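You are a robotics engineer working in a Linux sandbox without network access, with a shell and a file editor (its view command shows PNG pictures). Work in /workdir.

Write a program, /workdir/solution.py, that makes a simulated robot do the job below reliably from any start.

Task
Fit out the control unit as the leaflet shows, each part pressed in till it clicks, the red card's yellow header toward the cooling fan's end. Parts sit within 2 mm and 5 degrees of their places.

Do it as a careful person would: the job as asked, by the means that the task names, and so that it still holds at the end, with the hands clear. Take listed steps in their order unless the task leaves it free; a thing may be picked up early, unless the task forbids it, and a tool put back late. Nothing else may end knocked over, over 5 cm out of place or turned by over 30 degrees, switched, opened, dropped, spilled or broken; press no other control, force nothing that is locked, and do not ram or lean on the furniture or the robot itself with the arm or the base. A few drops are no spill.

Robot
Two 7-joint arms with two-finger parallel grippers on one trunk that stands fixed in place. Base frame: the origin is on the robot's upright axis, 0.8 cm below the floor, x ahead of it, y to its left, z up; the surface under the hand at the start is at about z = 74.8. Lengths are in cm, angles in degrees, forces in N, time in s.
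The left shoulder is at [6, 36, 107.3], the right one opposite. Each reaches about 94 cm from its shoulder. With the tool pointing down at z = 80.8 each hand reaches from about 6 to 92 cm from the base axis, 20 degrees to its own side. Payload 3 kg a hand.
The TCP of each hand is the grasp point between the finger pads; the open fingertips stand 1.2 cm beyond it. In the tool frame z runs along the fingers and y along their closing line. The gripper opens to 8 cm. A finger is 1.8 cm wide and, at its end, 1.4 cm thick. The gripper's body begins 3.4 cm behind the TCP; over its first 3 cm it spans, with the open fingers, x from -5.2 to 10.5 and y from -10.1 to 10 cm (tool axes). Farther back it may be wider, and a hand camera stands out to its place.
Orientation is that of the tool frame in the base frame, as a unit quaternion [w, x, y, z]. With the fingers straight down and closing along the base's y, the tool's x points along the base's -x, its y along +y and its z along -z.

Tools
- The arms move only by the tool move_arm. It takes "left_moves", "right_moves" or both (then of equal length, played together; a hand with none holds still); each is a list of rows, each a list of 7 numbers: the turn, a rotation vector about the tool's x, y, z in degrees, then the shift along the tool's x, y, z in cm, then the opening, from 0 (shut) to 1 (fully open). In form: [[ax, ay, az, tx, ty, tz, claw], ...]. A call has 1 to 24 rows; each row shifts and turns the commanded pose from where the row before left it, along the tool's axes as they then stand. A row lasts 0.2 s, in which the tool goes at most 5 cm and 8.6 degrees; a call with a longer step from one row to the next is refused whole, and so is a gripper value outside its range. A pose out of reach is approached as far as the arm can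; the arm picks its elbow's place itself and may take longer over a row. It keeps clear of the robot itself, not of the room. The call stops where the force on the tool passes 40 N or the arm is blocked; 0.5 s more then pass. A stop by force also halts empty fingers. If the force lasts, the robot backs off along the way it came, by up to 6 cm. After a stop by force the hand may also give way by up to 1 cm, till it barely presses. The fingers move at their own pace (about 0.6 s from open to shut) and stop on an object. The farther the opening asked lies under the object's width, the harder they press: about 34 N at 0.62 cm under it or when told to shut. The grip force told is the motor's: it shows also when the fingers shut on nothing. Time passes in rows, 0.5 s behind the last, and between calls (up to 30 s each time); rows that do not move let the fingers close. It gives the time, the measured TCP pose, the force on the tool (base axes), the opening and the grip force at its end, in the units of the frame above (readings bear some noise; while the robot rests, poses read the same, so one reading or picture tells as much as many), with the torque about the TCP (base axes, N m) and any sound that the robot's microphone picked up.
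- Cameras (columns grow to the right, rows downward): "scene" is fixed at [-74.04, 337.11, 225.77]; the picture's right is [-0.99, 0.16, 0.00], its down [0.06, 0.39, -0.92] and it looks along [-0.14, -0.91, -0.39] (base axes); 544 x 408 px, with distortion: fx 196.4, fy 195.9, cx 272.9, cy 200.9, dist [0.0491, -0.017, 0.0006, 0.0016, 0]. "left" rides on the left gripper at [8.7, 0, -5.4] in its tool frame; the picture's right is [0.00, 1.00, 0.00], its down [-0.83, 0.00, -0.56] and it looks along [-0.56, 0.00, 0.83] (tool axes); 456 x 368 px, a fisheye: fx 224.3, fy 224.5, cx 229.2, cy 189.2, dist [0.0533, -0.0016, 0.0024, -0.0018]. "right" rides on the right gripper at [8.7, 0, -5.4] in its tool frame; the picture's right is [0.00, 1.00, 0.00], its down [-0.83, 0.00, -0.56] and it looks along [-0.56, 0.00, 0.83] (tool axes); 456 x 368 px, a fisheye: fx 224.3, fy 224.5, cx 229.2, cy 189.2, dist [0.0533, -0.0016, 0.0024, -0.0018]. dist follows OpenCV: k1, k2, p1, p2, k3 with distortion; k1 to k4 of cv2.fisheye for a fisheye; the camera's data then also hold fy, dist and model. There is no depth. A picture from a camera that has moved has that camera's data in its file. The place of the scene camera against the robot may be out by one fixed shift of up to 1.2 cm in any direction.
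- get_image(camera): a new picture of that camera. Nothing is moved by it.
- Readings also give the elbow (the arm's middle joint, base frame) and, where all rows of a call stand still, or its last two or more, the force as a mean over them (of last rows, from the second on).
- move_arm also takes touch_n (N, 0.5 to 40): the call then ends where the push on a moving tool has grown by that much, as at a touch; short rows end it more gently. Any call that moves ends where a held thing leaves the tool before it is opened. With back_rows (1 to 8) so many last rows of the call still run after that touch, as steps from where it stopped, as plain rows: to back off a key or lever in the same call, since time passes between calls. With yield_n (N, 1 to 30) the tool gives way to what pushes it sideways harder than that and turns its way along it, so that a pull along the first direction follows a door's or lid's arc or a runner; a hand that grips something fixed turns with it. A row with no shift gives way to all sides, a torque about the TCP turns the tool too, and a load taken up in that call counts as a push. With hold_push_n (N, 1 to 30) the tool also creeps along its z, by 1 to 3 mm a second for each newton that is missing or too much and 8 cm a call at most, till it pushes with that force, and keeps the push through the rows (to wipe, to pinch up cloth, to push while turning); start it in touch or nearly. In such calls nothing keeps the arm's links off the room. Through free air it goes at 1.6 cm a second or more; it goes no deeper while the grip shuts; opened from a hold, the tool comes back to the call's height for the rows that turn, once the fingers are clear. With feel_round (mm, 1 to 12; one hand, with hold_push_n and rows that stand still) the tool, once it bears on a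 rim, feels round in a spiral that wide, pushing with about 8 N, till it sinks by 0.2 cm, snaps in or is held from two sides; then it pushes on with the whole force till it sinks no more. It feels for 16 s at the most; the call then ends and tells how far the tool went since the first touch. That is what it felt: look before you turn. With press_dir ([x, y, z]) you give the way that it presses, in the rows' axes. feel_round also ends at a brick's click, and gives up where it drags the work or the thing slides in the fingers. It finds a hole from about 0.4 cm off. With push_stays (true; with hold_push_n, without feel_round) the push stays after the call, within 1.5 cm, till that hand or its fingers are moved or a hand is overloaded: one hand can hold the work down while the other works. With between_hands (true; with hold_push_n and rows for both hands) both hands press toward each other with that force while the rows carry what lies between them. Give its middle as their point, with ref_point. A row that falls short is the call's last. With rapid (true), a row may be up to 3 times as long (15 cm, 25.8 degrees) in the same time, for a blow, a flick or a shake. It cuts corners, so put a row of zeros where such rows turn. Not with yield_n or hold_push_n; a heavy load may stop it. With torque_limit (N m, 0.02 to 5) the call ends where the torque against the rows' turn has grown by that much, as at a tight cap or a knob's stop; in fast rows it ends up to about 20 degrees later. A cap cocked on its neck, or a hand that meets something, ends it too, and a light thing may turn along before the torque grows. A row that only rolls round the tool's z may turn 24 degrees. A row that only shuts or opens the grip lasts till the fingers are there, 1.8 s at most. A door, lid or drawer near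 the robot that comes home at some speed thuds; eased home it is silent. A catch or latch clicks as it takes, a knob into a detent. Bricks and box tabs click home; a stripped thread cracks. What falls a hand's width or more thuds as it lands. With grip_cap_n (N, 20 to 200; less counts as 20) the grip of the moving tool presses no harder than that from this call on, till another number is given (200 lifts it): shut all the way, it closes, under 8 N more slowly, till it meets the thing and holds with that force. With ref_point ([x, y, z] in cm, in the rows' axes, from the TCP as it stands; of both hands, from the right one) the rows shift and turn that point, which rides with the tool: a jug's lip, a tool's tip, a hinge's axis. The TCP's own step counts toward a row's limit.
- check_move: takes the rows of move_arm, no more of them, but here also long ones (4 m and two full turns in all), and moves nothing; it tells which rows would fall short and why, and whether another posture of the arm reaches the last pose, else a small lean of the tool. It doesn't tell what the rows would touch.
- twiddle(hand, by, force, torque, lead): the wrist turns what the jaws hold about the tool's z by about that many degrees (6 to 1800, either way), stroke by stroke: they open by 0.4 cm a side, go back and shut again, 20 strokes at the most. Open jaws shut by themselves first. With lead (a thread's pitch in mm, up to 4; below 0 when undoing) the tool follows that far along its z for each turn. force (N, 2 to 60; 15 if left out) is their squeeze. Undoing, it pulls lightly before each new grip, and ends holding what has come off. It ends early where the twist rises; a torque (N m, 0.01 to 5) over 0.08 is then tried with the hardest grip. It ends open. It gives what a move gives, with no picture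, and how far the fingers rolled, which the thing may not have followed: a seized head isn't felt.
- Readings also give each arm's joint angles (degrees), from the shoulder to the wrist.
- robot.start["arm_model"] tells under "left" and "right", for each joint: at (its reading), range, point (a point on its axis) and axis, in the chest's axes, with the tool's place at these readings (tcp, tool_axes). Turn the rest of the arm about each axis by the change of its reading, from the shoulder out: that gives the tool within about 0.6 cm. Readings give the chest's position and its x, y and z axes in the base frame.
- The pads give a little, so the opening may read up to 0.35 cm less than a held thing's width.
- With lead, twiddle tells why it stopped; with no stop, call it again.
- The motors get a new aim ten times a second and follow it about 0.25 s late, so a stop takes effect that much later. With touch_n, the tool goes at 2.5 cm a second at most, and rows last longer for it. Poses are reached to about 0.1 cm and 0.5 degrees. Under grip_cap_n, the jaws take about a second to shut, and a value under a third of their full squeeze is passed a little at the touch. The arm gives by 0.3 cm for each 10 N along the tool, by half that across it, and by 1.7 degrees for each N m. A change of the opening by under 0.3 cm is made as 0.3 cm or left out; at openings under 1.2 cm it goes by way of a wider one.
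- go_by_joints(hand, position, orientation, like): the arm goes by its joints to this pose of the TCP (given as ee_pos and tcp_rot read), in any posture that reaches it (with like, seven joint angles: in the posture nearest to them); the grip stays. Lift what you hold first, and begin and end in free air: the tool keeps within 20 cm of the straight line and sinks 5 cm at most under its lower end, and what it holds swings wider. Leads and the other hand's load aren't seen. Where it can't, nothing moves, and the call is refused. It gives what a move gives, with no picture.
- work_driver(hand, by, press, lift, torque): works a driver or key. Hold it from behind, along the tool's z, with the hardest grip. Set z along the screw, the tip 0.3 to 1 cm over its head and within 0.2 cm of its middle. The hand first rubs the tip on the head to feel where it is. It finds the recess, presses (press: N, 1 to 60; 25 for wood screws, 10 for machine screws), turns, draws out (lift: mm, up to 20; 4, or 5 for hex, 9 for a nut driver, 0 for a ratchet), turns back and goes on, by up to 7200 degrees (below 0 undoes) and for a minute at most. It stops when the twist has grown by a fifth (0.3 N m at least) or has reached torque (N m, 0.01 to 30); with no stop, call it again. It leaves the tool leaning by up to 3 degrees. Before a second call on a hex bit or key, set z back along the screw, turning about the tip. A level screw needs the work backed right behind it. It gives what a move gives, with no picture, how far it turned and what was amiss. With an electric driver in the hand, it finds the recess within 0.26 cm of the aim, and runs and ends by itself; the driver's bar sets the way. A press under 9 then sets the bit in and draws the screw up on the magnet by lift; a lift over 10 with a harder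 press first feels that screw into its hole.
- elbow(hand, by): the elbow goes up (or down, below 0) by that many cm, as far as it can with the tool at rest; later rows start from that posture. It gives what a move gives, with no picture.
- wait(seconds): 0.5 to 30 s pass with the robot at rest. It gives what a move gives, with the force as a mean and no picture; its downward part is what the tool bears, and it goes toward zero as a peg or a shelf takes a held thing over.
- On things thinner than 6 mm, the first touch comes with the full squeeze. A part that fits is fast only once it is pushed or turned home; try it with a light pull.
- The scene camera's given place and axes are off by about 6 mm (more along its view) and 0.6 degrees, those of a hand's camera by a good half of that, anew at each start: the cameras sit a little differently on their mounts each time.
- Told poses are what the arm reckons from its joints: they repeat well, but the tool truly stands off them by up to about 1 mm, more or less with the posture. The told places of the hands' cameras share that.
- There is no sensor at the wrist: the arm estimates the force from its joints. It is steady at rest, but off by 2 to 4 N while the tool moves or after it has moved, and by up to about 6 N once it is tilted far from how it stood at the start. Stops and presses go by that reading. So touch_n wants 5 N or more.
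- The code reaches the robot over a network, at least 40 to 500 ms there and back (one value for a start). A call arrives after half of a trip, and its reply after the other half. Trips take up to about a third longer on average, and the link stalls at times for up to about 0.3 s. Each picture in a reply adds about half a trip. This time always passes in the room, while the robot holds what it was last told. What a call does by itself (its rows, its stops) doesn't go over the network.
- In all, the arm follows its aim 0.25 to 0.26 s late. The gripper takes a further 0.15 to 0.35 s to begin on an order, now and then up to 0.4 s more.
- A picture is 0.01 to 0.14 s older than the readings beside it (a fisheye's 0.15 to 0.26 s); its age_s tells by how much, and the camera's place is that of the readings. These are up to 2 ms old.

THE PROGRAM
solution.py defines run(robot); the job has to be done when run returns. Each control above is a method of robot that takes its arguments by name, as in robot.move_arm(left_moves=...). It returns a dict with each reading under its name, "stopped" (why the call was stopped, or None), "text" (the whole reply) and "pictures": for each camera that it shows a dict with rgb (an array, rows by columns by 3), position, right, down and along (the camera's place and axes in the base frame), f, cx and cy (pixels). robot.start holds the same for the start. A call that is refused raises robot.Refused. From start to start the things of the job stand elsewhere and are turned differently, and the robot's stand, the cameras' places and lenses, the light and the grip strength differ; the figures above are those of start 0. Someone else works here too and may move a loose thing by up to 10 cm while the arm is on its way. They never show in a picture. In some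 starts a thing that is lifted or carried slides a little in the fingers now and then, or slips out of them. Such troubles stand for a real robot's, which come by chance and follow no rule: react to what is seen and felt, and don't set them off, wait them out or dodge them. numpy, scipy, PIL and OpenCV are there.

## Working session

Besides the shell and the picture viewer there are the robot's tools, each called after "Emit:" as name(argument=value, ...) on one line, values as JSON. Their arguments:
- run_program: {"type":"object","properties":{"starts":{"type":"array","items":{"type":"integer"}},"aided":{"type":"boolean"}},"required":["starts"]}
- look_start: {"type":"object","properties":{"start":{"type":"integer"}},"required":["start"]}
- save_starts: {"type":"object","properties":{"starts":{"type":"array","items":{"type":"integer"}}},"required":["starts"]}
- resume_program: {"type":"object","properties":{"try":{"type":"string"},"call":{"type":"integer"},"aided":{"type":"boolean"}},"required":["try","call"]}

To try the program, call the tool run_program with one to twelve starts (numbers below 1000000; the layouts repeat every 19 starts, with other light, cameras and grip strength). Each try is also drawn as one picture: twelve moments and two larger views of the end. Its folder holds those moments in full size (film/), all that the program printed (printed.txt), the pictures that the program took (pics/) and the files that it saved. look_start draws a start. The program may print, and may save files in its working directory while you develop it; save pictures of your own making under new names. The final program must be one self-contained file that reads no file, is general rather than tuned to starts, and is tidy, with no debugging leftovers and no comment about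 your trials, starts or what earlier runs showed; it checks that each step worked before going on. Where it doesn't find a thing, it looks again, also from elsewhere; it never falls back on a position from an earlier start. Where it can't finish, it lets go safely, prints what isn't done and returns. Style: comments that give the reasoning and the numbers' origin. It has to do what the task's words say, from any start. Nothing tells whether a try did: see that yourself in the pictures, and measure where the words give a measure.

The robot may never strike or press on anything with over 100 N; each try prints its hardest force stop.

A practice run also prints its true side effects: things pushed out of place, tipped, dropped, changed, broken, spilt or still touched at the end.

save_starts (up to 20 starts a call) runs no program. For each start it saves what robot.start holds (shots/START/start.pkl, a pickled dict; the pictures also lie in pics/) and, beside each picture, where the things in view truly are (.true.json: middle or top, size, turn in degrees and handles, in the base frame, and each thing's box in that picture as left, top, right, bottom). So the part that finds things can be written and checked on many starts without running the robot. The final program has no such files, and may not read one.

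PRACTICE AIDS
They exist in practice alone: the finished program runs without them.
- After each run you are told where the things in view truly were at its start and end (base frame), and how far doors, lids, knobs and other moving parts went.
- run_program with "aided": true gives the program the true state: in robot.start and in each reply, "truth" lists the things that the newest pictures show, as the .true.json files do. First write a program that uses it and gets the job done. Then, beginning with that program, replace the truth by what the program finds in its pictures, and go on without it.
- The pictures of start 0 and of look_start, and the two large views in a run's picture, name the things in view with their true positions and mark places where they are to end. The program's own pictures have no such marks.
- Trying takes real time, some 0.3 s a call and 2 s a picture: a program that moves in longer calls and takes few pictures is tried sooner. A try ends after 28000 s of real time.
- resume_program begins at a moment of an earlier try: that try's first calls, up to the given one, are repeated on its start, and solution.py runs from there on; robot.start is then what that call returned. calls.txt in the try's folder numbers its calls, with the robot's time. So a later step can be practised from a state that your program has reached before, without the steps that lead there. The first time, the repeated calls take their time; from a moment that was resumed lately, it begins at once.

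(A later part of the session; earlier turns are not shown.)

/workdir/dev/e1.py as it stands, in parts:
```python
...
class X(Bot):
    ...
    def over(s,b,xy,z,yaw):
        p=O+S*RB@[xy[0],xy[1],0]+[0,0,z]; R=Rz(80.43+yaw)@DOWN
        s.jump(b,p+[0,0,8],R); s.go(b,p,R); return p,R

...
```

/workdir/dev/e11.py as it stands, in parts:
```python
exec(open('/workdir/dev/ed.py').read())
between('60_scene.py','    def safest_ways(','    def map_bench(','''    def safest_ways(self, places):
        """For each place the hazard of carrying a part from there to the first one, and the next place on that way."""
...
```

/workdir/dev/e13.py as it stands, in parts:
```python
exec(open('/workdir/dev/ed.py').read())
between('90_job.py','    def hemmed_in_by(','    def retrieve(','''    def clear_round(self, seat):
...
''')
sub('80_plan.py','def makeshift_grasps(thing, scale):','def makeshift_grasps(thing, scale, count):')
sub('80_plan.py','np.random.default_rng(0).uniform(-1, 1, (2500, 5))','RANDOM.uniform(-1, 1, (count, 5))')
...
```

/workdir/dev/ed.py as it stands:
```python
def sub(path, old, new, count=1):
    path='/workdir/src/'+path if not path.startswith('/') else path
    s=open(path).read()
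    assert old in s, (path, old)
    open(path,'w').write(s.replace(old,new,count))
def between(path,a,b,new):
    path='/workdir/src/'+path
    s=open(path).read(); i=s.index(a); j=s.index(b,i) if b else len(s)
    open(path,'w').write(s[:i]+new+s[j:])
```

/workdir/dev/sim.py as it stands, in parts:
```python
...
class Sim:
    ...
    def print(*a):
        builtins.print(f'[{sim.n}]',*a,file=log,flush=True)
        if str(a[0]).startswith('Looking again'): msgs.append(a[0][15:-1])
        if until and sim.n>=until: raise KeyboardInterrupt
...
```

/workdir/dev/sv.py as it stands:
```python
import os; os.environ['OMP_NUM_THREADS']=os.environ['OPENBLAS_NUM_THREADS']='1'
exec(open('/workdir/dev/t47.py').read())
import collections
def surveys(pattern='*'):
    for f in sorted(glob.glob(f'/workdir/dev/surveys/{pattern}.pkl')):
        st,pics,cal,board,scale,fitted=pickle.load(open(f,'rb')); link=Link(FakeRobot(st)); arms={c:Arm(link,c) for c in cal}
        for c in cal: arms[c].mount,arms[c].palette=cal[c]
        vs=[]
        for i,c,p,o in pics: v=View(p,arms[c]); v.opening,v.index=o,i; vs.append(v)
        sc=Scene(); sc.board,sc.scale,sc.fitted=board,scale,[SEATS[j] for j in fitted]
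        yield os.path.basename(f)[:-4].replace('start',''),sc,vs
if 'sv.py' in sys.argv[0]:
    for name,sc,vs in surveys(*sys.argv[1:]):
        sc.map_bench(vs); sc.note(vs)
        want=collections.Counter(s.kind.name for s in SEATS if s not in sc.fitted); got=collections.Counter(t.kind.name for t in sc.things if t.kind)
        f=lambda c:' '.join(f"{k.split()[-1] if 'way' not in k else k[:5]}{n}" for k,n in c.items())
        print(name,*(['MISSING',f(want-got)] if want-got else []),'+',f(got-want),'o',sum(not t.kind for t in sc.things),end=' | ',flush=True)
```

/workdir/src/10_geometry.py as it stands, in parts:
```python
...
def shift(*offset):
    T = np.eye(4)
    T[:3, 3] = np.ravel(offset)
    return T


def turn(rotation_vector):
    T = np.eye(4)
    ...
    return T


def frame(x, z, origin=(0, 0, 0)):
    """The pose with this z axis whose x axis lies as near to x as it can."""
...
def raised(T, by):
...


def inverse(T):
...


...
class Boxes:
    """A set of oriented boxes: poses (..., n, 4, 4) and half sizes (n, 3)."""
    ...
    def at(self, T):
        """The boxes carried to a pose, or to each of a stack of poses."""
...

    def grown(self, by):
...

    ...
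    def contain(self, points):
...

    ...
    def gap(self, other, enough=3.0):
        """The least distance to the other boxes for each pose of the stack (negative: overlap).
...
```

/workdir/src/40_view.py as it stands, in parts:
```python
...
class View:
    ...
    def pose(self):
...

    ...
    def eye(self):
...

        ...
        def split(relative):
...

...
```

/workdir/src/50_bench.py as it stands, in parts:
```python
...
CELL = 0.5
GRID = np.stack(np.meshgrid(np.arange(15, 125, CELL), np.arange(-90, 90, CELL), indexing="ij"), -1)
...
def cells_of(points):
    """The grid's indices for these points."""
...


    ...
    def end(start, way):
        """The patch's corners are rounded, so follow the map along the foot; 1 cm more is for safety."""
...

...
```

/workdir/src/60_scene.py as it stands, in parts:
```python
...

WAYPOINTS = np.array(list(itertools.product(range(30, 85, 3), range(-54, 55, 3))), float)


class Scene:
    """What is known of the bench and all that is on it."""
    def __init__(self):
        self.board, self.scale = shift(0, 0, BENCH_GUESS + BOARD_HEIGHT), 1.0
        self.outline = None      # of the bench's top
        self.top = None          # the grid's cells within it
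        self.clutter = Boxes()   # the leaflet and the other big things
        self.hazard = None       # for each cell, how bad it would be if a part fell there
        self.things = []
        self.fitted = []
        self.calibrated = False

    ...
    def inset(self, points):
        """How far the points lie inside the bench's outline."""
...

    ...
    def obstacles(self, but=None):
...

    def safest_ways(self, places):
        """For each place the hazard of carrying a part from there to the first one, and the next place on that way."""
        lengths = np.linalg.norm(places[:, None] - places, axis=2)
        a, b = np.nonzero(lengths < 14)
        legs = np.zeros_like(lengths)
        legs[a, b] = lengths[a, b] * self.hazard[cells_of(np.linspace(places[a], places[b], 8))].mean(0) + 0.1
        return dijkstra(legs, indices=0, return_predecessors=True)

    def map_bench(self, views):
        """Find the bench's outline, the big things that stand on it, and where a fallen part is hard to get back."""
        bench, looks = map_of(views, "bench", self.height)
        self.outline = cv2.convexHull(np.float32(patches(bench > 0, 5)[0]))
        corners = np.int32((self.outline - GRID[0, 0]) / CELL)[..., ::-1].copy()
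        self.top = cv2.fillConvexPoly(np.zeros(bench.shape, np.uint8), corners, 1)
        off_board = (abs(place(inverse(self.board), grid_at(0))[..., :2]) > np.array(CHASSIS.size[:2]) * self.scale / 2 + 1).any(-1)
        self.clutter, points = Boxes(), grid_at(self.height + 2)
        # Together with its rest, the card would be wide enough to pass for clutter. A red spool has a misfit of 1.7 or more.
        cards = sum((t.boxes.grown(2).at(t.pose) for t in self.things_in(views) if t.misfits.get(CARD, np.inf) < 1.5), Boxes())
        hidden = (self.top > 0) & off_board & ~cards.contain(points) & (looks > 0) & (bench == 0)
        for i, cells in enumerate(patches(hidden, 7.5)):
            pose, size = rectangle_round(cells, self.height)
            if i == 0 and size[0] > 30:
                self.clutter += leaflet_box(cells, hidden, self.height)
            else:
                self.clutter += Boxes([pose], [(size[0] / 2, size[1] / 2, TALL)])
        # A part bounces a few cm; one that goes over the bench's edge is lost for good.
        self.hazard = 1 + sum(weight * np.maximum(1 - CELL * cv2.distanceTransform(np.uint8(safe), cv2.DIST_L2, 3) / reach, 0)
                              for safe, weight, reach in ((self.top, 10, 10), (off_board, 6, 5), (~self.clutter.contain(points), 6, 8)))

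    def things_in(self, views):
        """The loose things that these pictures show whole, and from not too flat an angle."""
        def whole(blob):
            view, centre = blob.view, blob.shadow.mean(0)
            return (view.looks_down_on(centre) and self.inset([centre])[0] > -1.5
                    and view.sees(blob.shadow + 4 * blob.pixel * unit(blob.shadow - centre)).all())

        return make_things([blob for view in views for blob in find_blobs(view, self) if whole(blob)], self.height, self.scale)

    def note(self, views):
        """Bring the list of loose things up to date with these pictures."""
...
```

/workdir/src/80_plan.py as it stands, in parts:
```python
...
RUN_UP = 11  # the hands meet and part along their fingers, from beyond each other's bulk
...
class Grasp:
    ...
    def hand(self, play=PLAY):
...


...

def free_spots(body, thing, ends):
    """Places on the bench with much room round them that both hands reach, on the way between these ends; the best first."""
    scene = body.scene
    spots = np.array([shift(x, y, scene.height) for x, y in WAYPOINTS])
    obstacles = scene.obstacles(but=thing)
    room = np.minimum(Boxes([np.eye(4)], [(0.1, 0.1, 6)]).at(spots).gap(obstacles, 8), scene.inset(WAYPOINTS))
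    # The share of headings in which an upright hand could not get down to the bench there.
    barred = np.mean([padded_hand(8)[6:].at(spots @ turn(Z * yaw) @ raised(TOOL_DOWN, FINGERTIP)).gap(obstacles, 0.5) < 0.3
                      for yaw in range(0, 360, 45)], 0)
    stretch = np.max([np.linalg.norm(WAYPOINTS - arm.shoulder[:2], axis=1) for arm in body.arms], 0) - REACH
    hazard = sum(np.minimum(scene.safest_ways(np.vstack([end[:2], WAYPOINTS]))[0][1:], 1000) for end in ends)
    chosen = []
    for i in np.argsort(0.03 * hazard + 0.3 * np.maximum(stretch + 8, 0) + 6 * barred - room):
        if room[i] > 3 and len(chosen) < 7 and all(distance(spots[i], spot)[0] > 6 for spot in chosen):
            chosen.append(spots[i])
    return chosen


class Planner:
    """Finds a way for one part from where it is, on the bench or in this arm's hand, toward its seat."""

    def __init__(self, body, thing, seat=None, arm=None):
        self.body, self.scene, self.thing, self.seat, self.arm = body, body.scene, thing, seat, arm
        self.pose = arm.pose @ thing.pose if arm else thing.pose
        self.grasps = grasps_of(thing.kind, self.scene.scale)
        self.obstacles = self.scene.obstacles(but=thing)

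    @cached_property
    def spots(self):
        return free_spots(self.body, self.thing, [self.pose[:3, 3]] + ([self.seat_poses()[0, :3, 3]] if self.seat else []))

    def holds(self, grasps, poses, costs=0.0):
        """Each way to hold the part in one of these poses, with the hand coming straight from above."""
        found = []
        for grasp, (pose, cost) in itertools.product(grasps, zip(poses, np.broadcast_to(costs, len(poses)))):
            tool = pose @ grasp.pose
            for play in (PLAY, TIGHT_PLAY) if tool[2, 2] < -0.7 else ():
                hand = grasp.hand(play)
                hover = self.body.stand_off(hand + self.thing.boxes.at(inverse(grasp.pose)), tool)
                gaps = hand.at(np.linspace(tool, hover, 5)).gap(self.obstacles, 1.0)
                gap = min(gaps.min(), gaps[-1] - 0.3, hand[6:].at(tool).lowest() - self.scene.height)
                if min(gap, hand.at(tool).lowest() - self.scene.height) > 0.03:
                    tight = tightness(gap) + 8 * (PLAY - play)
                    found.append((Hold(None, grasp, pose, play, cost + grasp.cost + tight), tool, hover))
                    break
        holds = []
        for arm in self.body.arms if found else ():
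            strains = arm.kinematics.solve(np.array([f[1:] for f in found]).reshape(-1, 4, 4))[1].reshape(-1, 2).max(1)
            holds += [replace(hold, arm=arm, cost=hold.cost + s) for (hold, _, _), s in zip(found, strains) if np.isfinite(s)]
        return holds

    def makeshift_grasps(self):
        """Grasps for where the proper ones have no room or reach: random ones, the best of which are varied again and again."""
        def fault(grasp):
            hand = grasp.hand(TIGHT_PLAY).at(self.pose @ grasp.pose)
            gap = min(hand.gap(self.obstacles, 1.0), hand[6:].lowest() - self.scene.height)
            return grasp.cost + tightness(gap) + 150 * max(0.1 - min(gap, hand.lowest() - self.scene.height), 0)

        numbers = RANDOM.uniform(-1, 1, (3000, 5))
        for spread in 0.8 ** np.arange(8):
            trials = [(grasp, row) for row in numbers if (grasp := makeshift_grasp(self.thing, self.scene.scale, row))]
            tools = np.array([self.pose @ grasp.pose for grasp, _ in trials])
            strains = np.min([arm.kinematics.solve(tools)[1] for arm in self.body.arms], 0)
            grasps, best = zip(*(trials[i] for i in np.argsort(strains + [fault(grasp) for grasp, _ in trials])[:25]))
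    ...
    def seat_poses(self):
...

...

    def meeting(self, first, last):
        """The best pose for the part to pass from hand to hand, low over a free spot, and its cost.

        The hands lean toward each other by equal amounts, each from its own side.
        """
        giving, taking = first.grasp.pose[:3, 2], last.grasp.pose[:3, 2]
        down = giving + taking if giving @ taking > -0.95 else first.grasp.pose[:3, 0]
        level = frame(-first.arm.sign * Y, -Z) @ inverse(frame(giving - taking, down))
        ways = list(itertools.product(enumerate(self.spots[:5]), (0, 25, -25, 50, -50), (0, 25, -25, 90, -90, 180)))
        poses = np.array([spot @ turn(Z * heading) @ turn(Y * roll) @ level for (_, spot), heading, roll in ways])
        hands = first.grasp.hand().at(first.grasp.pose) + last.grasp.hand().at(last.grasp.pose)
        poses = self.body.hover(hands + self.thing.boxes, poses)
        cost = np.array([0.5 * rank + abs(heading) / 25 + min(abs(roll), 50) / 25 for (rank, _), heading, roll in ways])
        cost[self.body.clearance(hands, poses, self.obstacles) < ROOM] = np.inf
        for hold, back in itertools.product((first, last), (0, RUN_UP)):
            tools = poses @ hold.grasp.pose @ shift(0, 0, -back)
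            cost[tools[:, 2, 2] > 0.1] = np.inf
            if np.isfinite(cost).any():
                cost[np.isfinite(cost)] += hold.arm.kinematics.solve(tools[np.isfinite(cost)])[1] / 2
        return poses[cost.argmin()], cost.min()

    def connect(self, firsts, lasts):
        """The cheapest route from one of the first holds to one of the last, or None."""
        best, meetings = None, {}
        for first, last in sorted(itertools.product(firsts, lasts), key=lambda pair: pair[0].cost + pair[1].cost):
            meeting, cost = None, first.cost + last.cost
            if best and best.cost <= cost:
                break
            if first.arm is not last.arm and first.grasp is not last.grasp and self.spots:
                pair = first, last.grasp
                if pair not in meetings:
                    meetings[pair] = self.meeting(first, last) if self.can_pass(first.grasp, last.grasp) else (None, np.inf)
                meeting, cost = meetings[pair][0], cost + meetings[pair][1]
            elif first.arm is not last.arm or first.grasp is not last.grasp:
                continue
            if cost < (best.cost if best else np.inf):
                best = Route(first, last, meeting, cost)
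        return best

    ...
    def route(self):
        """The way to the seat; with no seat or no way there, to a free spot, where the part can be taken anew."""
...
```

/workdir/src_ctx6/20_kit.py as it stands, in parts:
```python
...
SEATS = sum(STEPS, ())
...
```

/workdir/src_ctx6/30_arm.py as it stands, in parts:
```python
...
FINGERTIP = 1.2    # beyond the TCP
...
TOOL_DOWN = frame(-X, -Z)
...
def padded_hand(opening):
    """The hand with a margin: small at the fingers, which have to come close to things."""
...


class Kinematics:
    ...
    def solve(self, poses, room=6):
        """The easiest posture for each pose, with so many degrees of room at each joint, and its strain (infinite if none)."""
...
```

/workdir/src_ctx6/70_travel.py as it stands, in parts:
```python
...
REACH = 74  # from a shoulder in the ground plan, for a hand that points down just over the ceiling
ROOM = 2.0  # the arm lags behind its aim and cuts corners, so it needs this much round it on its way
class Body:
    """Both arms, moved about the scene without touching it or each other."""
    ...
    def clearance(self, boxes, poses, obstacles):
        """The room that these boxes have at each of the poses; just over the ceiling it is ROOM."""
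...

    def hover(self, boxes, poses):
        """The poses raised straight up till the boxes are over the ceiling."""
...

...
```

```bash
cd /workdir && python3 - <<'EOF'
exec(open('dev/ed.py').read())
sub('60_scene.py',"WAYPOINTS = np.array(list(itertools.product(range(30, 85, 3), range(-54, 55, 3))), float)\n",
"""WAYPOINTS = np.array(list(itertools.product(range(30, 85, 3), range(-54, 55, 3))), float)
# How far a falling part scatters: little if it lands on a face, much if it lands on an edge, as from a hand-over.
BOUNCE, TUMBLE = 5, 9
""")
sub('60_scene.py',"        self.hazard = None       # for each cell, how bad it would be if a part fell there\n","        self.loss = None         # for each cell, a guess at how many of 100 parts that end there are not got back\n")
sub('60_scene.py','''    def safest_ways(self, places):''','''    def hazard(self, points, scatter):
        """The loss to expect if a part falls at these points."""
        return gaussian_filter(self.loss, scatter / CELL)[cells_of(points)]

    def safest_ways(self, places):''')
sub('60_scene.py',"self.hazard[cells_of(np.linspace(places[a], places[b], 8))].mean(0)","self.hazard(np.linspace(places[a], places[b], 8), BOUNCE).mean(0)")
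between('60_scene.py',"        # A part bounces a few cm;","    def things_in",'''        cluttered = self.clutter.grown(2).contain(points)
        self.loss = np.select([(self.top == 0) | (GRID[..., 0] > 90), cluttered, ~off_board], [100.0, 25, 15], 1)

''')
between('80_plan.py',"def free_spots(","class Planner","""def best_spots(scene, costs, count):
    \"\"\"The cheapest waypoints that lie well apart, as poses on the bench, each with its cost.\"\"\"
    chosen = []
    for i in np.argsort(costs):
        if np.isfinite(costs[i]) and len(chosen) < count and all(np.linalg.norm(WAYPOINTS[i] - WAYPOINTS[chosen], axis=1) > 6):
            chosen.append(i)
    return [(shift(*WAYPOINTS[i], scene.height), costs[i]) for i in chosen]


""")
between('80_plan.py',"    @cached_property\n    def spots(self):","    def holds(",'''    @cached_property
    def detours(self):
        """For each waypoint, the hazard of carrying the part there and on to its seat."""
        ends = [self.pose] + ([self.seat_poses()[0]] if self.seat else [])
        return sum(np.minimum(self.scene.safest_ways(np.vstack([end[:2, 3], WAYPOINTS]))[0][1:], 3000) for end in ends)

    @cached_property
    def spots(self):
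        """Places to put the part down, with much room round them and in reach of both hands; the best first."""
        spots = np.array([shift(x, y, self.scene.height) for x, y in WAYPOINTS])
        room = np.minimum(Boxes([np.eye(4)], [(0.1, 0.1, 6)]).at(spots).gap(self.obstacles, 8), self.scene.inset(WAYPOINTS))
        # The share of headings in which an upright hand could not get down to the bench there.
        barred = np.mean([padded_hand(8)[6:].at(spots @ turn(Z * yaw) @ raised(TOOL_DOWN, FINGERTIP)).gap(self.obstacles, 0.5) < 0.3
                          for yaw in range(0, 360, 45)], 0)
        costs = (0.02 * self.detours + 0.2 * self.scene.hazard(WAYPOINTS, BOUNCE)
                 + 0.3 * np.maximum(self.stretch + 8 - REACH, 0) + 6 * barred - room)
        return [spot for spot, _ in best_spots(self.scene, np.where(room > 3, costs, np.inf), 7)]

    @cached_property
    def meeting_spots(self):
        """The safest places for a hand-over, for less and more stretched arms, with their costs.

        It lasts as long as carrying the part for 3 m would.
        """
        costs = 0.7 * (self.scene.hazard(WAYPOINTS, TUMBLE) + self.detours / 300) + 0.05 * self.stretch
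        return [spot for near, far in itertools.pairwise((0, 62, 68, 74, 80, 86))
                for spot in best_spots(self.scene, np.where((near < self.stretch) & (self.stretch <= far), costs - costs.min(), np.inf), 2)]

''')
sub('80_plan.py',"        self.obstacles = self.scene.obstacles(but=thing)\n","""        self.obstacles = self.scene.obstacles(but=thing)
        self.stretch = np.max([np.linalg.norm(WAYPOINTS - a.shoulder[:2], axis=1) for a in body.arms], 0)  # of the farther arm
""")
between('80_plan.py',"    def meeting(self","    def connect(",'''    def meeting(self, first, last):
        """The best pose for the part to pass from hand to hand, low over the bench, and its cost.

        The hands lean toward each other by equal amounts, each from its own side.
        """
        giving, taking = first.grasp.pose[:3, 2], last.grasp.pose[:3, 2]
        down = giving + taking if giving @ taking > -0.95 else first.grasp.pose[:3, 0]
        level = frame(-first.arm.sign * Y, -Z) @ inverse(frame(giving - taking, down))
        ways = list(itertools.product(self.meeting_spots, (0, 25, -25, 50, -50), (0, 25, -25, 90, -90, 180)))
        poses = np.array([spot @ turn(Z * heading) @ turn(Y * roll) @ level for (spot, _), heading, roll in ways])
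        stations = [(hold, hold.grasp.pose @ shift(0, 0, -back)) for hold in (first, last) for back in (0, RUN_UP)]
        hands = sum((hold.grasp.hand().at(station) for hold, station in stations), Boxes())
        poses = self.body.hover(hands + self.thing.boxes, poses)
        cost = np.array([risk + abs(heading) / 25 + min(abs(roll), 50) / 25 for (_, risk), heading, roll in ways])
        cost[(poses[:, 2, :3] @ np.transpose([giving, taking])).max(1) > 0.1] = np.inf  # no hand points upward
        cost[self.body.clearance(hands, poses, self.obstacles) < ROOM] = np.inf
        for hold, station in stations:
            if np.isfinite(cost).any():
                cost[np.isfinite(cost)] += hold.arm.kinematics.solve(poses[np.isfinite(cost)] @ station)[1] / 2
        return poses[cost.argmin()], cost.min()

''')
EOF
python3 --version; cat > dev/t62.py <<'EOF'
exec(open('/workdir/dev/sv.py').read())
seen=set()
for name,sc,vs in surveys('*_00[12]?'):
    L=int(name.split('_')[1])%19
    if L in seen: continue
    seen.add(L); sc.map_bench(vs); sc.note(vs); body=Body(vs[0].arm.link.robot,sc); out=[]; t0=time.time()
    for seat in (SEATS[1],SEATS[5],SEATS[8],SEATS[-1]):
        t=min((t for t in sc.things if t.kind is seat.kind),key=lambda t:t.misfits[t.kind]); r=Planner(body,t,seat).route()
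        if r and r.meeting is not None:
            p=r.meeting[:3,3]; st=max(h.arm.kinematics.solve((r.meeting@h.grasp.pose)[None])[1][0] for h in(r.first,r.last))
            out.append(f"{p[0]:.0f},{p[1]:.0f} in{sc.inset([p])[0]:.0f} z{sc.hazard(p,TUMBLE):.0f} s{st:.0f}")
    print(L,sc.board[:2,3].round(),*dict.fromkeys(out),f'{(time.time()-t0)/4:.1f}s',sep='; ')
EOF
python3 dev/t62.py
```

```text
Python 3.13.15
1; [75. -6.]; 66,24 in21 z3 s0; 60,-30 in22 z3 s0; 2.7s
2; [51. 11.]; 57,-21 in27 z1 s0; 1.4s
3; [62. 12.]; 63,-24 in26 z1 s0; 63,-21 in26 z2 s0; 1.7s
10; [68. 14.]; 66,-21 in23 z2 s0; 2.1s
4; [71. 12.]; 69,-21 in23 z3 s0; 3.5s
6; [58.  2.]; 51,-33 in26 z1 s0; 1.7s
7; [56. -2.]; 60,30 in23 z2 s0; 51,-36 in26 z1 s0; 2.0s
8; [54. 18.]; 60,-15 in27 z1 s0; 1.4s
9; [60. -4.]; 60,30 in24 z2 s0; 51,-36 in24 z2 s0; 60,27 in24 z2 s0; 1.7s
11; [60. -3.]; 57,33 in26 z1 s0; 1.5s
12; [63.  0.]; 57,33 in24 z2 s0; 60,-30 in25 z2 s0; 2.2s
5; [61.  3.]; 54,-30 in27 z1 s0; 51,-30 in24 z2 s0; 1.4s
13; [55. 13.]; 63,-21 in27 z1 s0; 1.3s
14; [48. 22.]; 60,-9 in28 z1 s0; 2.6s
15; [49. 17.]; 57,-18 in28 z1 s0; 1.5s
16; [ 52. -10.]; 54,24 in25 z2 s0; 1.5s
17; [68.  7.]; 66,-24 in22 z3 s0; 2.8s
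18; [ 69. -12.]; 69,21 in23 z3 s0; 1.7s
0; [64. 10.]; 60,-24 in24 z2 s0; 1.3s
```

```bash
cd /workdir && cat src/10_geometry.py src/20_kit.py src/30_arm.py
```

```text
"""Fit out the control unit as its leaflet shows.

The hand cameras find the board and are calibrated on it. Then each part, in
the leaflet's order, is looked at from close by, picked up, turned upright by
passing it from hand to hand (the hand is too bulky to tip by 90 degrees next
to the bench), lined up with its socket by sight and pressed in till it clicks.

Lengths are in cm, angles in degrees, forces in N; poses are 4 x 4 matrices.
"""
import itertools
from copy import copy
from dataclasses import dataclass, replace
from functools import cached_property, partial

import cv2
import numpy as np
from scipy.ndimage import gaussian_filter, gaussian_filter1d, map_coordinates
from scipy.optimize import least_squares
from scipy.sparse.csgraph import dijkstra
from scipy.spatial.transform import Rotation


class Trouble(Exception):
    """A step did not work out; the caller may look again and repeat it."""


class Slip(Trouble):
    """A part fell out of the fingers at this point."""

    def __init__(self, kind, point):
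        super().__init__(f"the {kind.name} slipped out of the fingers")
        self.kind, self.point = kind, point


# ------------------------------------------------------------------ geometry

RANDOM = np.random.default_rng(0)
X, Y, Z = np.eye(3)
CORNERS = np.array(list(itertools.product((-1.0, 1.0), repeat=3)))


def unit(v):
    v = np.asarray(v, float)
    return v / (np.linalg.norm(v, axis=-1, keepdims=True) + 1e-12)


def shift(*offset):
    T = np.eye(4)
    T[:3, 3] = np.ravel(offset)
    return T


def turn(rotation_vector):
    T = np.eye(4)
    T[:3, :3] = Rotation.from_rotvec(rotation_vector, degrees=True).as_matrix()
    return T


def frame(x, z, origin=(0, 0, 0)):
    """The pose with this z axis whose x axis lies as near to x as it can."""
    T = shift(origin)
    T[:3, 2] = unit(z)
    T[:3, 1] = unit(np.cross(z, x))
    T[:3, 0] = np.cross(T[:3, 1], T[:3, 2])
    return T


def nudge(step):
    """The pose for a shift (first three numbers) and a rotation vector."""
    return shift(step[:3]) @ turn(step[3:])


def raised(T, by):
    return shift(0, 0, by) @ T


def inverse(T):
    return np.linalg.inv(T)


def place(T, points):
    return np.asarray(points, float) @ T[:3, :3].T + T[:3, 3]


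def difference(A, B):
    """Shift and rotation vector that lead from pose A to pose B, in A's axes."""
    D = inverse(A) @ B
    return np.r_[D[:3, 3], Rotation.from_matrix(D[:3, :3]).as_rotvec(degrees=True)]


def distance(A, B):
    """How far apart two poses are, in cm and in degrees."""
    return np.linalg.norm(difference(A, B).reshape(2, 3), axis=1)


class Boxes:
    """A set of oriented boxes: poses (..., n, 4, 4) and half sizes (n, 3)."""

    def __init__(self, poses=(), halves=()):
        self.halves = np.asarray(halves, float).reshape(-1, 3)
        self.poses = np.asarray(poses, float) if len(self.halves) else np.zeros((0, 4, 4))

    @classmethod
    def spanning(cls, ranges):
        """Boxes from rows of (x0, x1, y0, y1, z0, z1)."""
        r = np.asarray(ranges, float).reshape(-1, 3, 2)
        return cls([shift(c) for c in r.mean(2)], abs(r[..., 1] - r[..., 0]) / 2)

    def __getitem__(self, which):
        return Boxes(self.poses[which], self.halves[which])

    def __add__(self, other):
        return Boxes(np.concatenate([self.poses, other.poses], -3), np.vstack([self.halves, other.halves]))

    def at(self, T):
        """The boxes carried to a pose, or to each of a stack of poses."""
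        return Boxes(np.asarray(T)[..., None, :, :] @ self.poses, self.halves)

    def grown(self, by):
        return Boxes(self.poses, self.halves + np.asarray(by, float).reshape(-1, 1))

    def lowest(self):
        return (self.poses[..., 2, 3] - (abs(self.poses[..., 2, :3]) * self.halves).sum(-1)).min(-1)

    def contain(self, points):
        local = (np.reshape(points, (-1, 3)) - self.poses[:, None, :3, 3]) @ self.poses[:, :3, :3]
        return (abs(local) < self.halves[:, None]).all(2).any(0).reshape(points.shape[:-1])

    def hide(self, eye, points):
        """Which of the points lie behind or in a box, as seen from the eye."""
        R, centres = self.poses[:, :3, :3], self.poses[:, :3, 3]
        start = np.einsum("bi,bij->bj", eye - centres, R)[:, None]
        way = (points - eye) @ R
        way[abs(way) < 1e-9] = 1e-9
        a, b = (-self.halves[:, None] - start) / way, (self.halves[:, None] - start) / way
        enter, leave = np.minimum(a, b).max(2), np.maximum(a, b).min(2)
        return ((enter < leave) & (enter < 1) & (leave > 0)).any(0)

    def gap(self, other, enough=3.0):
        """The least distance to the other boxes for each pose of the stack (negative: overlap).

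        The separating axis test gives a lower bound, which errs on the safe side.
        """
        A = self.poses.reshape(-1, len(self.halves), 4, 4)
        out = np.full(len(A), float(enough))
        # Pairs that are far apart even with a ball round our box need no closer test.
        local = np.einsum("nabi,bij->nabj", A[:, :, None, :3, 3] - other.poses[:, :3, 3], other.poses[:, :3, :3])
        apart = np.linalg.norm(np.maximum(abs(local) - other.halves, 0), axis=-1)
        n, a, b = np.nonzero(apart - np.linalg.norm(self.halves, axis=1)[:, None] < enough)
        R = other.poses[b, :3, :3].transpose(0, 2, 1) @ A[n, a, :3, :3]
        t, M, hb, ha = local[n, a, b], abs(R), other.halves[b], self.halves[a]
        faces_b = abs(t) - hb - np.einsum("nij,nj->ni", M, ha)
        faces_a = abs(np.einsum("ni,nij->nj", t, R)) - ha - np.einsum("ni,nij->nj", hb, M)
        i, k = [1, 2, 0], [2, 0, 1]
        edges = (abs(t[:, k, None] * R[:, i] - t[:, i, None] * R[:, k])
                 - hb[:, i, None] * M[:, k] - hb[:, k, None] * M[:, i]
                 - ha[:, None, i] * M[:, :, k] - ha[:, None, k] * M[:, :, i])
        sine = np.sqrt(np.maximum(1 - R * R, 1e-12))
        edges = np.where(sine > 0.05, edges / sine, -np.inf).reshape(-1, 9)
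        np.minimum.at(out, n, np.hstack([faces_a, faces_b, edges]).max(1))
        return out.reshape(self.poses.shape[:-3])


# ------------------------------------------------------------------- the kit
# The figures are the kit's proportions, measured in close hand camera pictures
# and given for a chassis 30 cm long. The whole kit shares one scale, which is
# measured on the board at each run.
# Board frame: origin in the middle of the circuit board's top, x toward the
# fan's end, y toward the relays. Part frame: origin in the middle of the body,
# axes as the board's when the part is fitted.

BOARD_HEIGHT = 1.6  # the circuit board's top over the bench
# Colours that the pictures do not tell apart for certain.
FAMILY = {"orange": "warm", "red": "warm", "yellow": "warm", "brass": "warm", "socket": "black", "header": "green", "pale": "white"}


@dataclass(frozen=True)
class Solid:
    """An upright block or cylinder of one colour."""
    colour: str
    middle: tuple
    size: tuple
    radius: float = 0.0  # of its upright edges; half its width makes a cylinder
    bevel: float = 0.0   # the radius of all its edges

    @property
    def family(self):
        return FAMILY.get(self.colour, self.colour)

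    def shrunk(self, by):
        return replace(self, size=np.maximum(np.array(self.size) - 2 * by, 0), radius=max(self.radius - by, 0))

    def vertices(self, scale):
        half = np.array(self.size) / 2
        if not self.radius:
            return scale * (CORNERS * half + self.middle)
        ring = np.array([(np.cos(a), np.sin(a), z) for a in np.arange(0.5, 20) * np.pi / 10 for z in (-1, 1)])
        return scale * (np.sign(ring) * half + self.radius * (ring - np.sign(ring)) + self.middle)


def boxes_of(solids, scale):
    return Boxes([shift(scale * np.array(s.middle)) for s in solids], [scale / 2 * np.array(s.size) for s in solids])


@dataclass(frozen=True)
class Kind:
    name: str
    colour: str
    size: tuple
    turns: int = 2       # in so many ways round its z axis does it fit
    extras: tuple = ()   # further solids on the body
    hold: float = 1.15   # how far the fingertips may reach down from its top and still clear the socket
    ways: int = 0        # wire entries of a terminal block
    edges: tuple = (0.0, 0.12)  # the body's radius and bevel

    @property
    def solids(self):
        return (Solid(self.colour, (0, 0, 0), self.size, *self.edges),) + self.extras

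    @property
    def outlined(self):
        """The solids whose outlines stand out from what lies behind them."""
        return self.solids[1:2] if self is CARD else self.solids


RELAY, FUSE = (2.1, 2.8, 3.6), (1.2, 2.6, 2.6)
ORANGE_RELAY = Kind("orange relay", "orange", RELAY)
BLUE_RELAY = Kind("blue relay", "blue", RELAY)
ENCODER = Kind("encoder module", "white", (1.5, 4.2, 4.0), edges=(0, 0.07))
FAN = Kind("cooling fan", "black", (4.0, 4.0, 1.6), 4, (Solid("pale", (0, 0, 0.8), (1.25, 1.25, 0.02), 0.625),), 0.85, edges=(0.3, 0.02))
YELLOW_FUSE = Kind("yellow fuse", "yellow", FUSE)
RED_FUSE = Kind("red fuse", "red", FUSE)
BLUE_FUSE = Kind("blue fuse", "blue", FUSE)
PILLAR = Kind("board pillar", "white", (1.2, 1.2, 2.4), 12, (Solid("white", (0, 0, 1.53), (0.45, 0.45, 0.66), 0.225),), edges=(0.6, 0.06))
# The card's "body" is its shield can, by which it is held.
CARD = Kind("logic card", "white", (2.8, 2.8, 1.2), 1,
            (Solid("red", (0, 0, -0.73), (11.0, 5.2, 0.26)), Solid("yellow", (3.0, 0, -0.15), (0.9, 4.0, 0.9))), 0.95)
BLOCKS = {n: Kind(f"{n}-way terminal block", "green", (0.762 * n + 0.2, 1.5, 2.4), ways=n) for n in (2, 3, 4, 5)}
KINDS = (ORANGE_RELAY, BLUE_RELAY, ENCODER, FAN, YELLOW_FUSE, RED_FUSE, BLUE_FUSE, PILLAR, CARD, *BLOCKS.values())


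@dataclass(frozen=True)
class Seat:
    kind: Kind
    x: float
    y: float
    floor: float  # height of the body's underside when the part is home
    entry: float  # how much higher it stands when it bears on the rim, stud or pins


STUDS = tuple(Solid("brass", (x, y, 0.35), (0.5, 0.5, 0.7)) for y in (1.5, -1.9) for x in (1, 10))
# Steps 2 to 8 of the leaflet (step 1 is the bare board). The print beside each
# socket agrees: 24 V is orange, 220 V blue; 20 A is yellow, 10 A red, 15 A blue.
STEPS = (
    (Seat(ORANGE_RELAY, -12, 6.2, 0.2, 0.8), Seat(BLUE_RELAY, -7.5, 6.2, 0.2, 0.8), Seat(ORANGE_RELAY, -3, 6.2, 0.2, 0.8)),
    (Seat(ENCODER, 2, 6.2, 0.2, 0.8),),
    (Seat(FAN, 10, 6.0, 2.0, 0.5),),
    (Seat(YELLOW_FUSE, -12.5, 0, 0.2, 0.8), Seat(RED_FUSE, -9, 0, 0.2, 0.8), Seat(BLUE_FUSE, -5.5, 0, 0.2, 0.8)),
    tuple(Seat(PILLAR, *stud.middle[:2], 0.0, 0.7) for stud in STUDS),
    (Seat(CARD, 5.5, -0.2, 2.66, 0.7),),
    tuple(Seat(BLOCKS[n], x, -6.8, 0.2, 0.8) for n, x in ((3, -11), (5, -4), (2, 3), (4, 10))),
)
SEATS = sum(STEPS, ())


def socket_of(seat):
    """A socket is its part's outline plus a wall and some play on each side; the fan's is the heat sink."""
    wall, height = (0.37, 2.43) if seat.kind is FAN else (0.375, 0.99) if seat.kind.ways else (0.325, 0.93)
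    size = (seat.kind.size[0] + 2 * wall, seat.kind.size[1] + 2 * wall, height)
    return Solid("header" if seat.kind.ways else "socket", (seat.x, seat.y, height / 2), size)


SOCKETS = tuple(socket_of(seat) for seat in SEATS if seat.kind not in (PILLAR, CARD))
CAPACITORS = tuple(Solid("white", (5.5, y, 0.6), (0.9, 0.9, 1.2), 0.45) for y in (4.6, 7.2))
CHASSIS = Solid("circuit board", (0, 0, -BOARD_HEIGHT / 2), (30, 19, BOARD_HEIGHT))
CHASSIS_RIM = tuple(Solid("white", (side * x, side * y, -BOARD_HEIGHT / 2), (*size, BOARD_HEIGHT))
                    for side in (-1, 1) for x, y, size in ((14.75, 0, (0.5, 19)), (0, 9.25, (30, 0.5))))
CIRCUIT_BOARD = Solid("circuit board", (0, 0, -0.04), (29, 18, 0))
# What shows clearly of the board: the black sockets whole, of the green ones the bright rim, and its own edge.
LANDMARKS = (CIRCUIT_BOARD, *(s if s.colour == "socket" else Solid(s.colour, (*s.middle[:2], s.size[2]), (*s.size[:2], 0))
                              for s in SOCKETS))


def seated_pose(seat, scale):
    return shift(scale * np.array([seat.x, seat.y, seat.floor + seat.kind.size[2] / 2]))


def symmetries(kind):
    return [turn(Z * 360 * i / kind.turns) for i in range(kind.turns)]


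# ------------------------------------------------------------------ the arms

FINGERTIP = 1.2    # beyond the TCP
PAD = 0.9          # half a finger's width
CAMERA = frame(Y, (-0.5627, 0, 0.8266), (8.7, 0, -5.4))  # in the tool frame, as the robot's data sheet gives it
TOOL_DOWN = frame(-X, -Z)
# Where an idle hand waits: high up, off to its own side, and so far out that the upper arm does not lean back.
PARKED = (54, 58, 104)
# Elbow up and wrist unbent: the middle of the arms' room to move.
RELAXED = np.array([0, 0, 0, 120, 0, 60, -45.0])


def hand_boxes(opening):
    """The hand in its tool frame: the data sheet's extents, split up as the other hand's camera shows them."""
    half = opening / 2
    fingers = [(-w, w, side * (half + inner), side * (half + outer), z0, z1) for side in (-1, 1)
               for w, inner, outer, z0, z1 in ((PAD, 0, 1.4, -0.5, FINGERTIP), (1.0, 0.7, 2.0, -1.4, -0.5),
                                               (1.1, 1.1, 2.7, -3.4, -1.4))]
    return Boxes.spanning(fingers + [
        (-2.3, 2.3, -10.1, 10.1, -5.5, -3.4), (-3.2, 3.2, -10.1, 10.1, -11, -5.5),  # body
        (-5.3, -2.5, -2.2, 2.2, -9, -4.2), (3.0, 11.0, -1.6, 1.6, -9.5, -4.6),      # box on its back, camera
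        (-5.5, 5.5, -5.5, 5.5, -28, -11)])                                          # wrist


def padded_hand(opening):
    """The hand with a margin: small at the fingers, which have to come close to things."""
    return hand_boxes(opening).grown([0.04] * 6 + [0.35] * 5)


class Kinematics:
    """One arm's forward and inverse kinematics, for stacks of postures."""

    def __init__(self, start, side):
        model = start["arm_model"][side]
        chest = frame(start["chest axes"][0], start["chest axes"][2], start["chest position"])
        self.zero = np.array(model["at"], float)
        self.low, self.high = np.array(model["range"], float).T
        self.points = place(chest, model["point"])
        self.axes = unit(model["axis"]) @ chest[:3, :3].T
        self.tool = chest @ frame(model["tool_axes"][0], model["tool_axes"][2], model["tcp"])
        self.cross = np.array([np.cross(np.eye(3), axis) for axis in self.axes])
        self.inward = -1 if side == "left" else 1  # the way that the first joint turns toward the other arm
        self.missed = []  # poses that the arm failed to get to, as it also keeps clear of the robot

    def forward(self, joints):
        """Tool poses, and a point on and the direction of each joint's axis."""
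        angles = np.radians(np.atleast_2d(joints) - self.zero)[..., None, None]
        T = np.tile(np.eye(4), (len(angles), 1, 1))
        points, axes = [], []
        for j, K in enumerate(self.cross):
            points.append(T[:, :3, :3] @ self.points[j] + T[:, :3, 3])
            axes.append(T[:, :3, :3] @ self.axes[j])
            T[:, :3, :3] = T[:, :3, :3] @ (np.eye(3) + np.sin(angles[:, j]) * K + (1 - np.cos(angles[:, j])) * K @ K)
            T[:, :3, 3] = points[-1] - T[:, :3, :3] @ self.points[j]
        return T @ self.tool, np.stack(points, 1), np.stack(axes, 1)

    def follow(self, poses, joints, relax=False, rounds=30):
        """Damped least squares from these postures to the poses; gives postures and whether they get there."""
        joints = np.array(np.broadcast_to(joints, (len(poses), 7)), float)
        lever = 30.0  # cm that weigh as much as a radian
        for i in range(rounds):
            T, points, axes = self.forward(joints)
            error = np.hstack([(poses[:, :3, 3] - T[:, :3, 3]) / lever,
                               Rotation.from_matrix(poses[:, :3, :3] @ T[:, :3, :3].transpose(0, 2, 1)).as_rotvec()])
            J = np.concatenate([np.cross(axes, T[:, None, :3, 3] - points) / lever, axes], 2)
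            drift = np.zeros_like(joints)
            if relax and i < rounds - 12:
                drift = np.radians(0.15 * (RELAXED - joints) * [1, 1, 1, 1, 1, 1, 0]
                                   + 0.6 * (np.clip(joints, self.low + 25, self.high - 25) - joints))
            missing = error - np.einsum("nji,nj->ni", J, drift)
            step = drift + (J @ np.linalg.solve(J.transpose(0, 2, 1) @ J + 1e-3 * np.eye(6), missing[..., None]))[..., 0]
            step /= np.maximum(1, 2 * abs(step).max(1, keepdims=True))
            joints = np.clip(joints + np.degrees(step), self.low + 2, self.high - 2)
        return joints, np.linalg.norm(error, axis=1) * lever < 0.05

    def strain(self, joints):
        """A cost for postures near a joint's stop, a stretched elbow, one swung far aside or back, or a reach under the other arm."""
        room = np.minimum(joints - self.low, self.high - joints)
        return (np.maximum(1 - room / 20, 0).sum(-1) * 2 + np.maximum(1 - (joints[..., 3] - 35) / 25, 0) * 2
                + np.maximum(abs(joints[..., 2]) - 40, 0) / 20 + np.maximum(-joints[..., 1], 0) / 15
                + np.maximum(self.inward * joints[..., 0] - 55, 0) / 5)

    def solve(self, poses, room=6):
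        """The easiest posture for each pose, with so many degrees of room at each joint, and its strain (infinite if none)."""
        seeds = RELAXED + np.outer((-110, 0, 110), np.eye(7)[6])
        joints, reached = self.follow(np.repeat(poses, 3, 0), np.tile(seeds, (len(poses), 1)), True, 45)
        # The elbow is straight at about 27 degrees.
        reached &= (joints[:, 3] > 32 + room) & (np.minimum(joints - self.low, self.high - joints).min(1) > room)
        strain = np.where(reached, self.strain(joints), np.inf).reshape(-1, 3)
        for missed in self.missed:  # within some 10 cm or 40 degrees
            strain += 20 * np.maximum(1 - np.linalg.norm((poses - missed) * (1, 1, 1, 0.1), axis=(1, 2)), 0)[:, None]
        return joints.reshape(-1, 3, 7)[np.arange(len(poses)), strain.argmin(1)], strain.min(1)


class Arm:
    """One arm with its gripper and camera. All calls to the robot go through here."""

    def __init__(self, link, side):
        self.link, self.side = link, side
        self.sign = 1 if side == "left" else -1
        self.kinematics = Kinematics(link.robot.start, side)
        self.shoulder = self.kinematics.points[0]
        self.claw = 1.0
        self.aim = self.pose           # the commanded pose, from which rows count
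        self.told_mount = inverse(self.pose) @ told_pose(link.robot.start["pictures"][side])
        self.mount = np.zeros(6)       # the camera's true place against its told one
        self.palette = None
        self.load = None               # the Thing in the fingers, its pose in the tool frame

    def reading(self, name):
        return self.link.reply[f"{self.side}_{name}"]

    @property
    def pose(self):
        w, x, y, z = self.reading("tcp_rot")
        T = shift(self.reading("ee_pos"))
        T[:3, :3] = Rotation.from_quat([x, y, z, w]).as_matrix()
        return T

    @property
    def joints(self):
        return np.array(self.reading("joint angles"), float)

    @property
    def opening(self):
        return self.reading("opening")

    def boxes(self):
        """The hand with what it holds, in the tool frame."""
        hand = padded_hand(max(self.opening, 8 * self.claw))
        return hand + self.load.boxes.at(self.load.pose) if self.load else hand

    def rows(self, start, goal, step=4.8, count=1):
        """Rows for a straight move; a row may go 5 cm and 8.6 degrees."""
        way = difference(start, goal)
        count = int(max(count, np.ceil(np.linalg.norm(way[:3]) / step), np.ceil(np.linalg.norm(way[3:]) / 8.3)))
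        return [[float(v) for v in (*way[3:] / count, *way[:3] @ turn(way[3:] * i / count)[:3, :3] / count, self.claw)]
                for i in range(count)]

    def check_load(self):
        if self.load and "left the tool" in (self.link.reply["stopped"] or ""):
            self.link.call("wait", seconds=1.0)  # for the fingers to shut, and the part to come to rest
        if self.load and self.opening < 0.3:
            lost, self.load = self.load, None
            raise Slip(lost.kind, place(self.pose, lost.pose[:3, 3]))

    def arrive(self, goal):
        """Note the new commanded pose, which after a stop lies where the tool got to; tells whether that is the goal."""
        off, stopped = distance(goal, self.pose), self.link.reply["stopped"]
        self.aim = goal if not stopped and (off < (0.3, 1.2)).all() else self.pose
        self.check_load()
        return not stopped and (off < (0.5, 2.5)).all()

    def trace(self, poses, step=4.8, **options):
        """Move in straight lines through these poses; tells whether the tool got to the last."""
        rows = [row for a, b in zip([self.aim, *poses], poses) for row in self.rows(a, b, step)]
        for i in range(0, len(rows), 24):
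            if self.link.call("move_arm", **{self.side + "_moves": rows[i:i + 24]}, **options)["stopped"]:
                break
        return self.arrive(poses[-1])

    def move(self, goal, step=4.8, **options):
        return self.trace([goal], step, **options)

    def stay(self, rows=1, **options):
        """Rows that stand still: for the fingers to move or the tool to press."""
        self.link.call("move_arm", **{self.side + "_moves": [[0.0] * 6 + [self.claw]] * rows}, **options)
        self.arrive(self.pose if options else self.aim)

    def grip(self, opening):
        claw = float(np.clip(opening / 8, 0, 1))
        if claw != self.claw:
            self.claw = claw
            self.stay()

    def swing(self, goal, joints):
        """Go by the joints to this pose and posture; tells whether the tool got there."""
        x, y, z, w = Rotation.from_matrix(goal[:3, :3]).as_quat().tolist()
        try:
            self.link.call("go_by_joints", hand=self.side, position=goal[:3, 3].tolist(), orientation=[w, x, y, z],
                           like=joints.tolist())
        except self.link.robot.Refused:
            return False
        return self.arrive(goal)

    def look(self):
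        self.link.call("wait", seconds=0.7)  # the arm settles, and a picture is up to 0.26 s old
        self.check_load()
        return View(self.link.robot.get_image(camera=self.side)["pictures"][self.side], self)


class Link:
    """Keeps the robot's latest readings and counts the clicks it has heard."""

    def __init__(self, robot):
        self.robot, self.reply, self.clicks = robot, robot.start, 0

    def call(self, control, **arguments):
        self.reply = getattr(self.robot, control)(**arguments)
        sound = str(self.reply.get("heard") or "")
        self.clicks += "snap" in sound or "click" in sound
        return self.reply


def move_together(goals):
    """Move both arms at once in straight lines; goals maps each arm to its pose."""
    count = max(len(arm.rows(arm.aim, goal)) for arm, goal in goals.items())
    rows = {arm.side + "_moves": arm.rows(arm.aim, goal, count=count) for arm, goal in goals.items()}
    link = next(iter(goals)).link
    for i in range(0, count, 24):
        if link.call("move_arm", **{name: r[i:i + 24] for name, r in rows.items()})["stopped"]:
            break
    return all([arm.arrive(goal) for arm, goal in goals.items()])


def tool_for_camera(eye, tilt, heading):
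    """The tool pose that puts the camera at the eye, looking so far off the vertical toward this heading."""
    return shift(eye) @ turn(Z * heading) @ turn(-Y * tilt) @ frame(Y, -Z) @ inverse(CAMERA)
```

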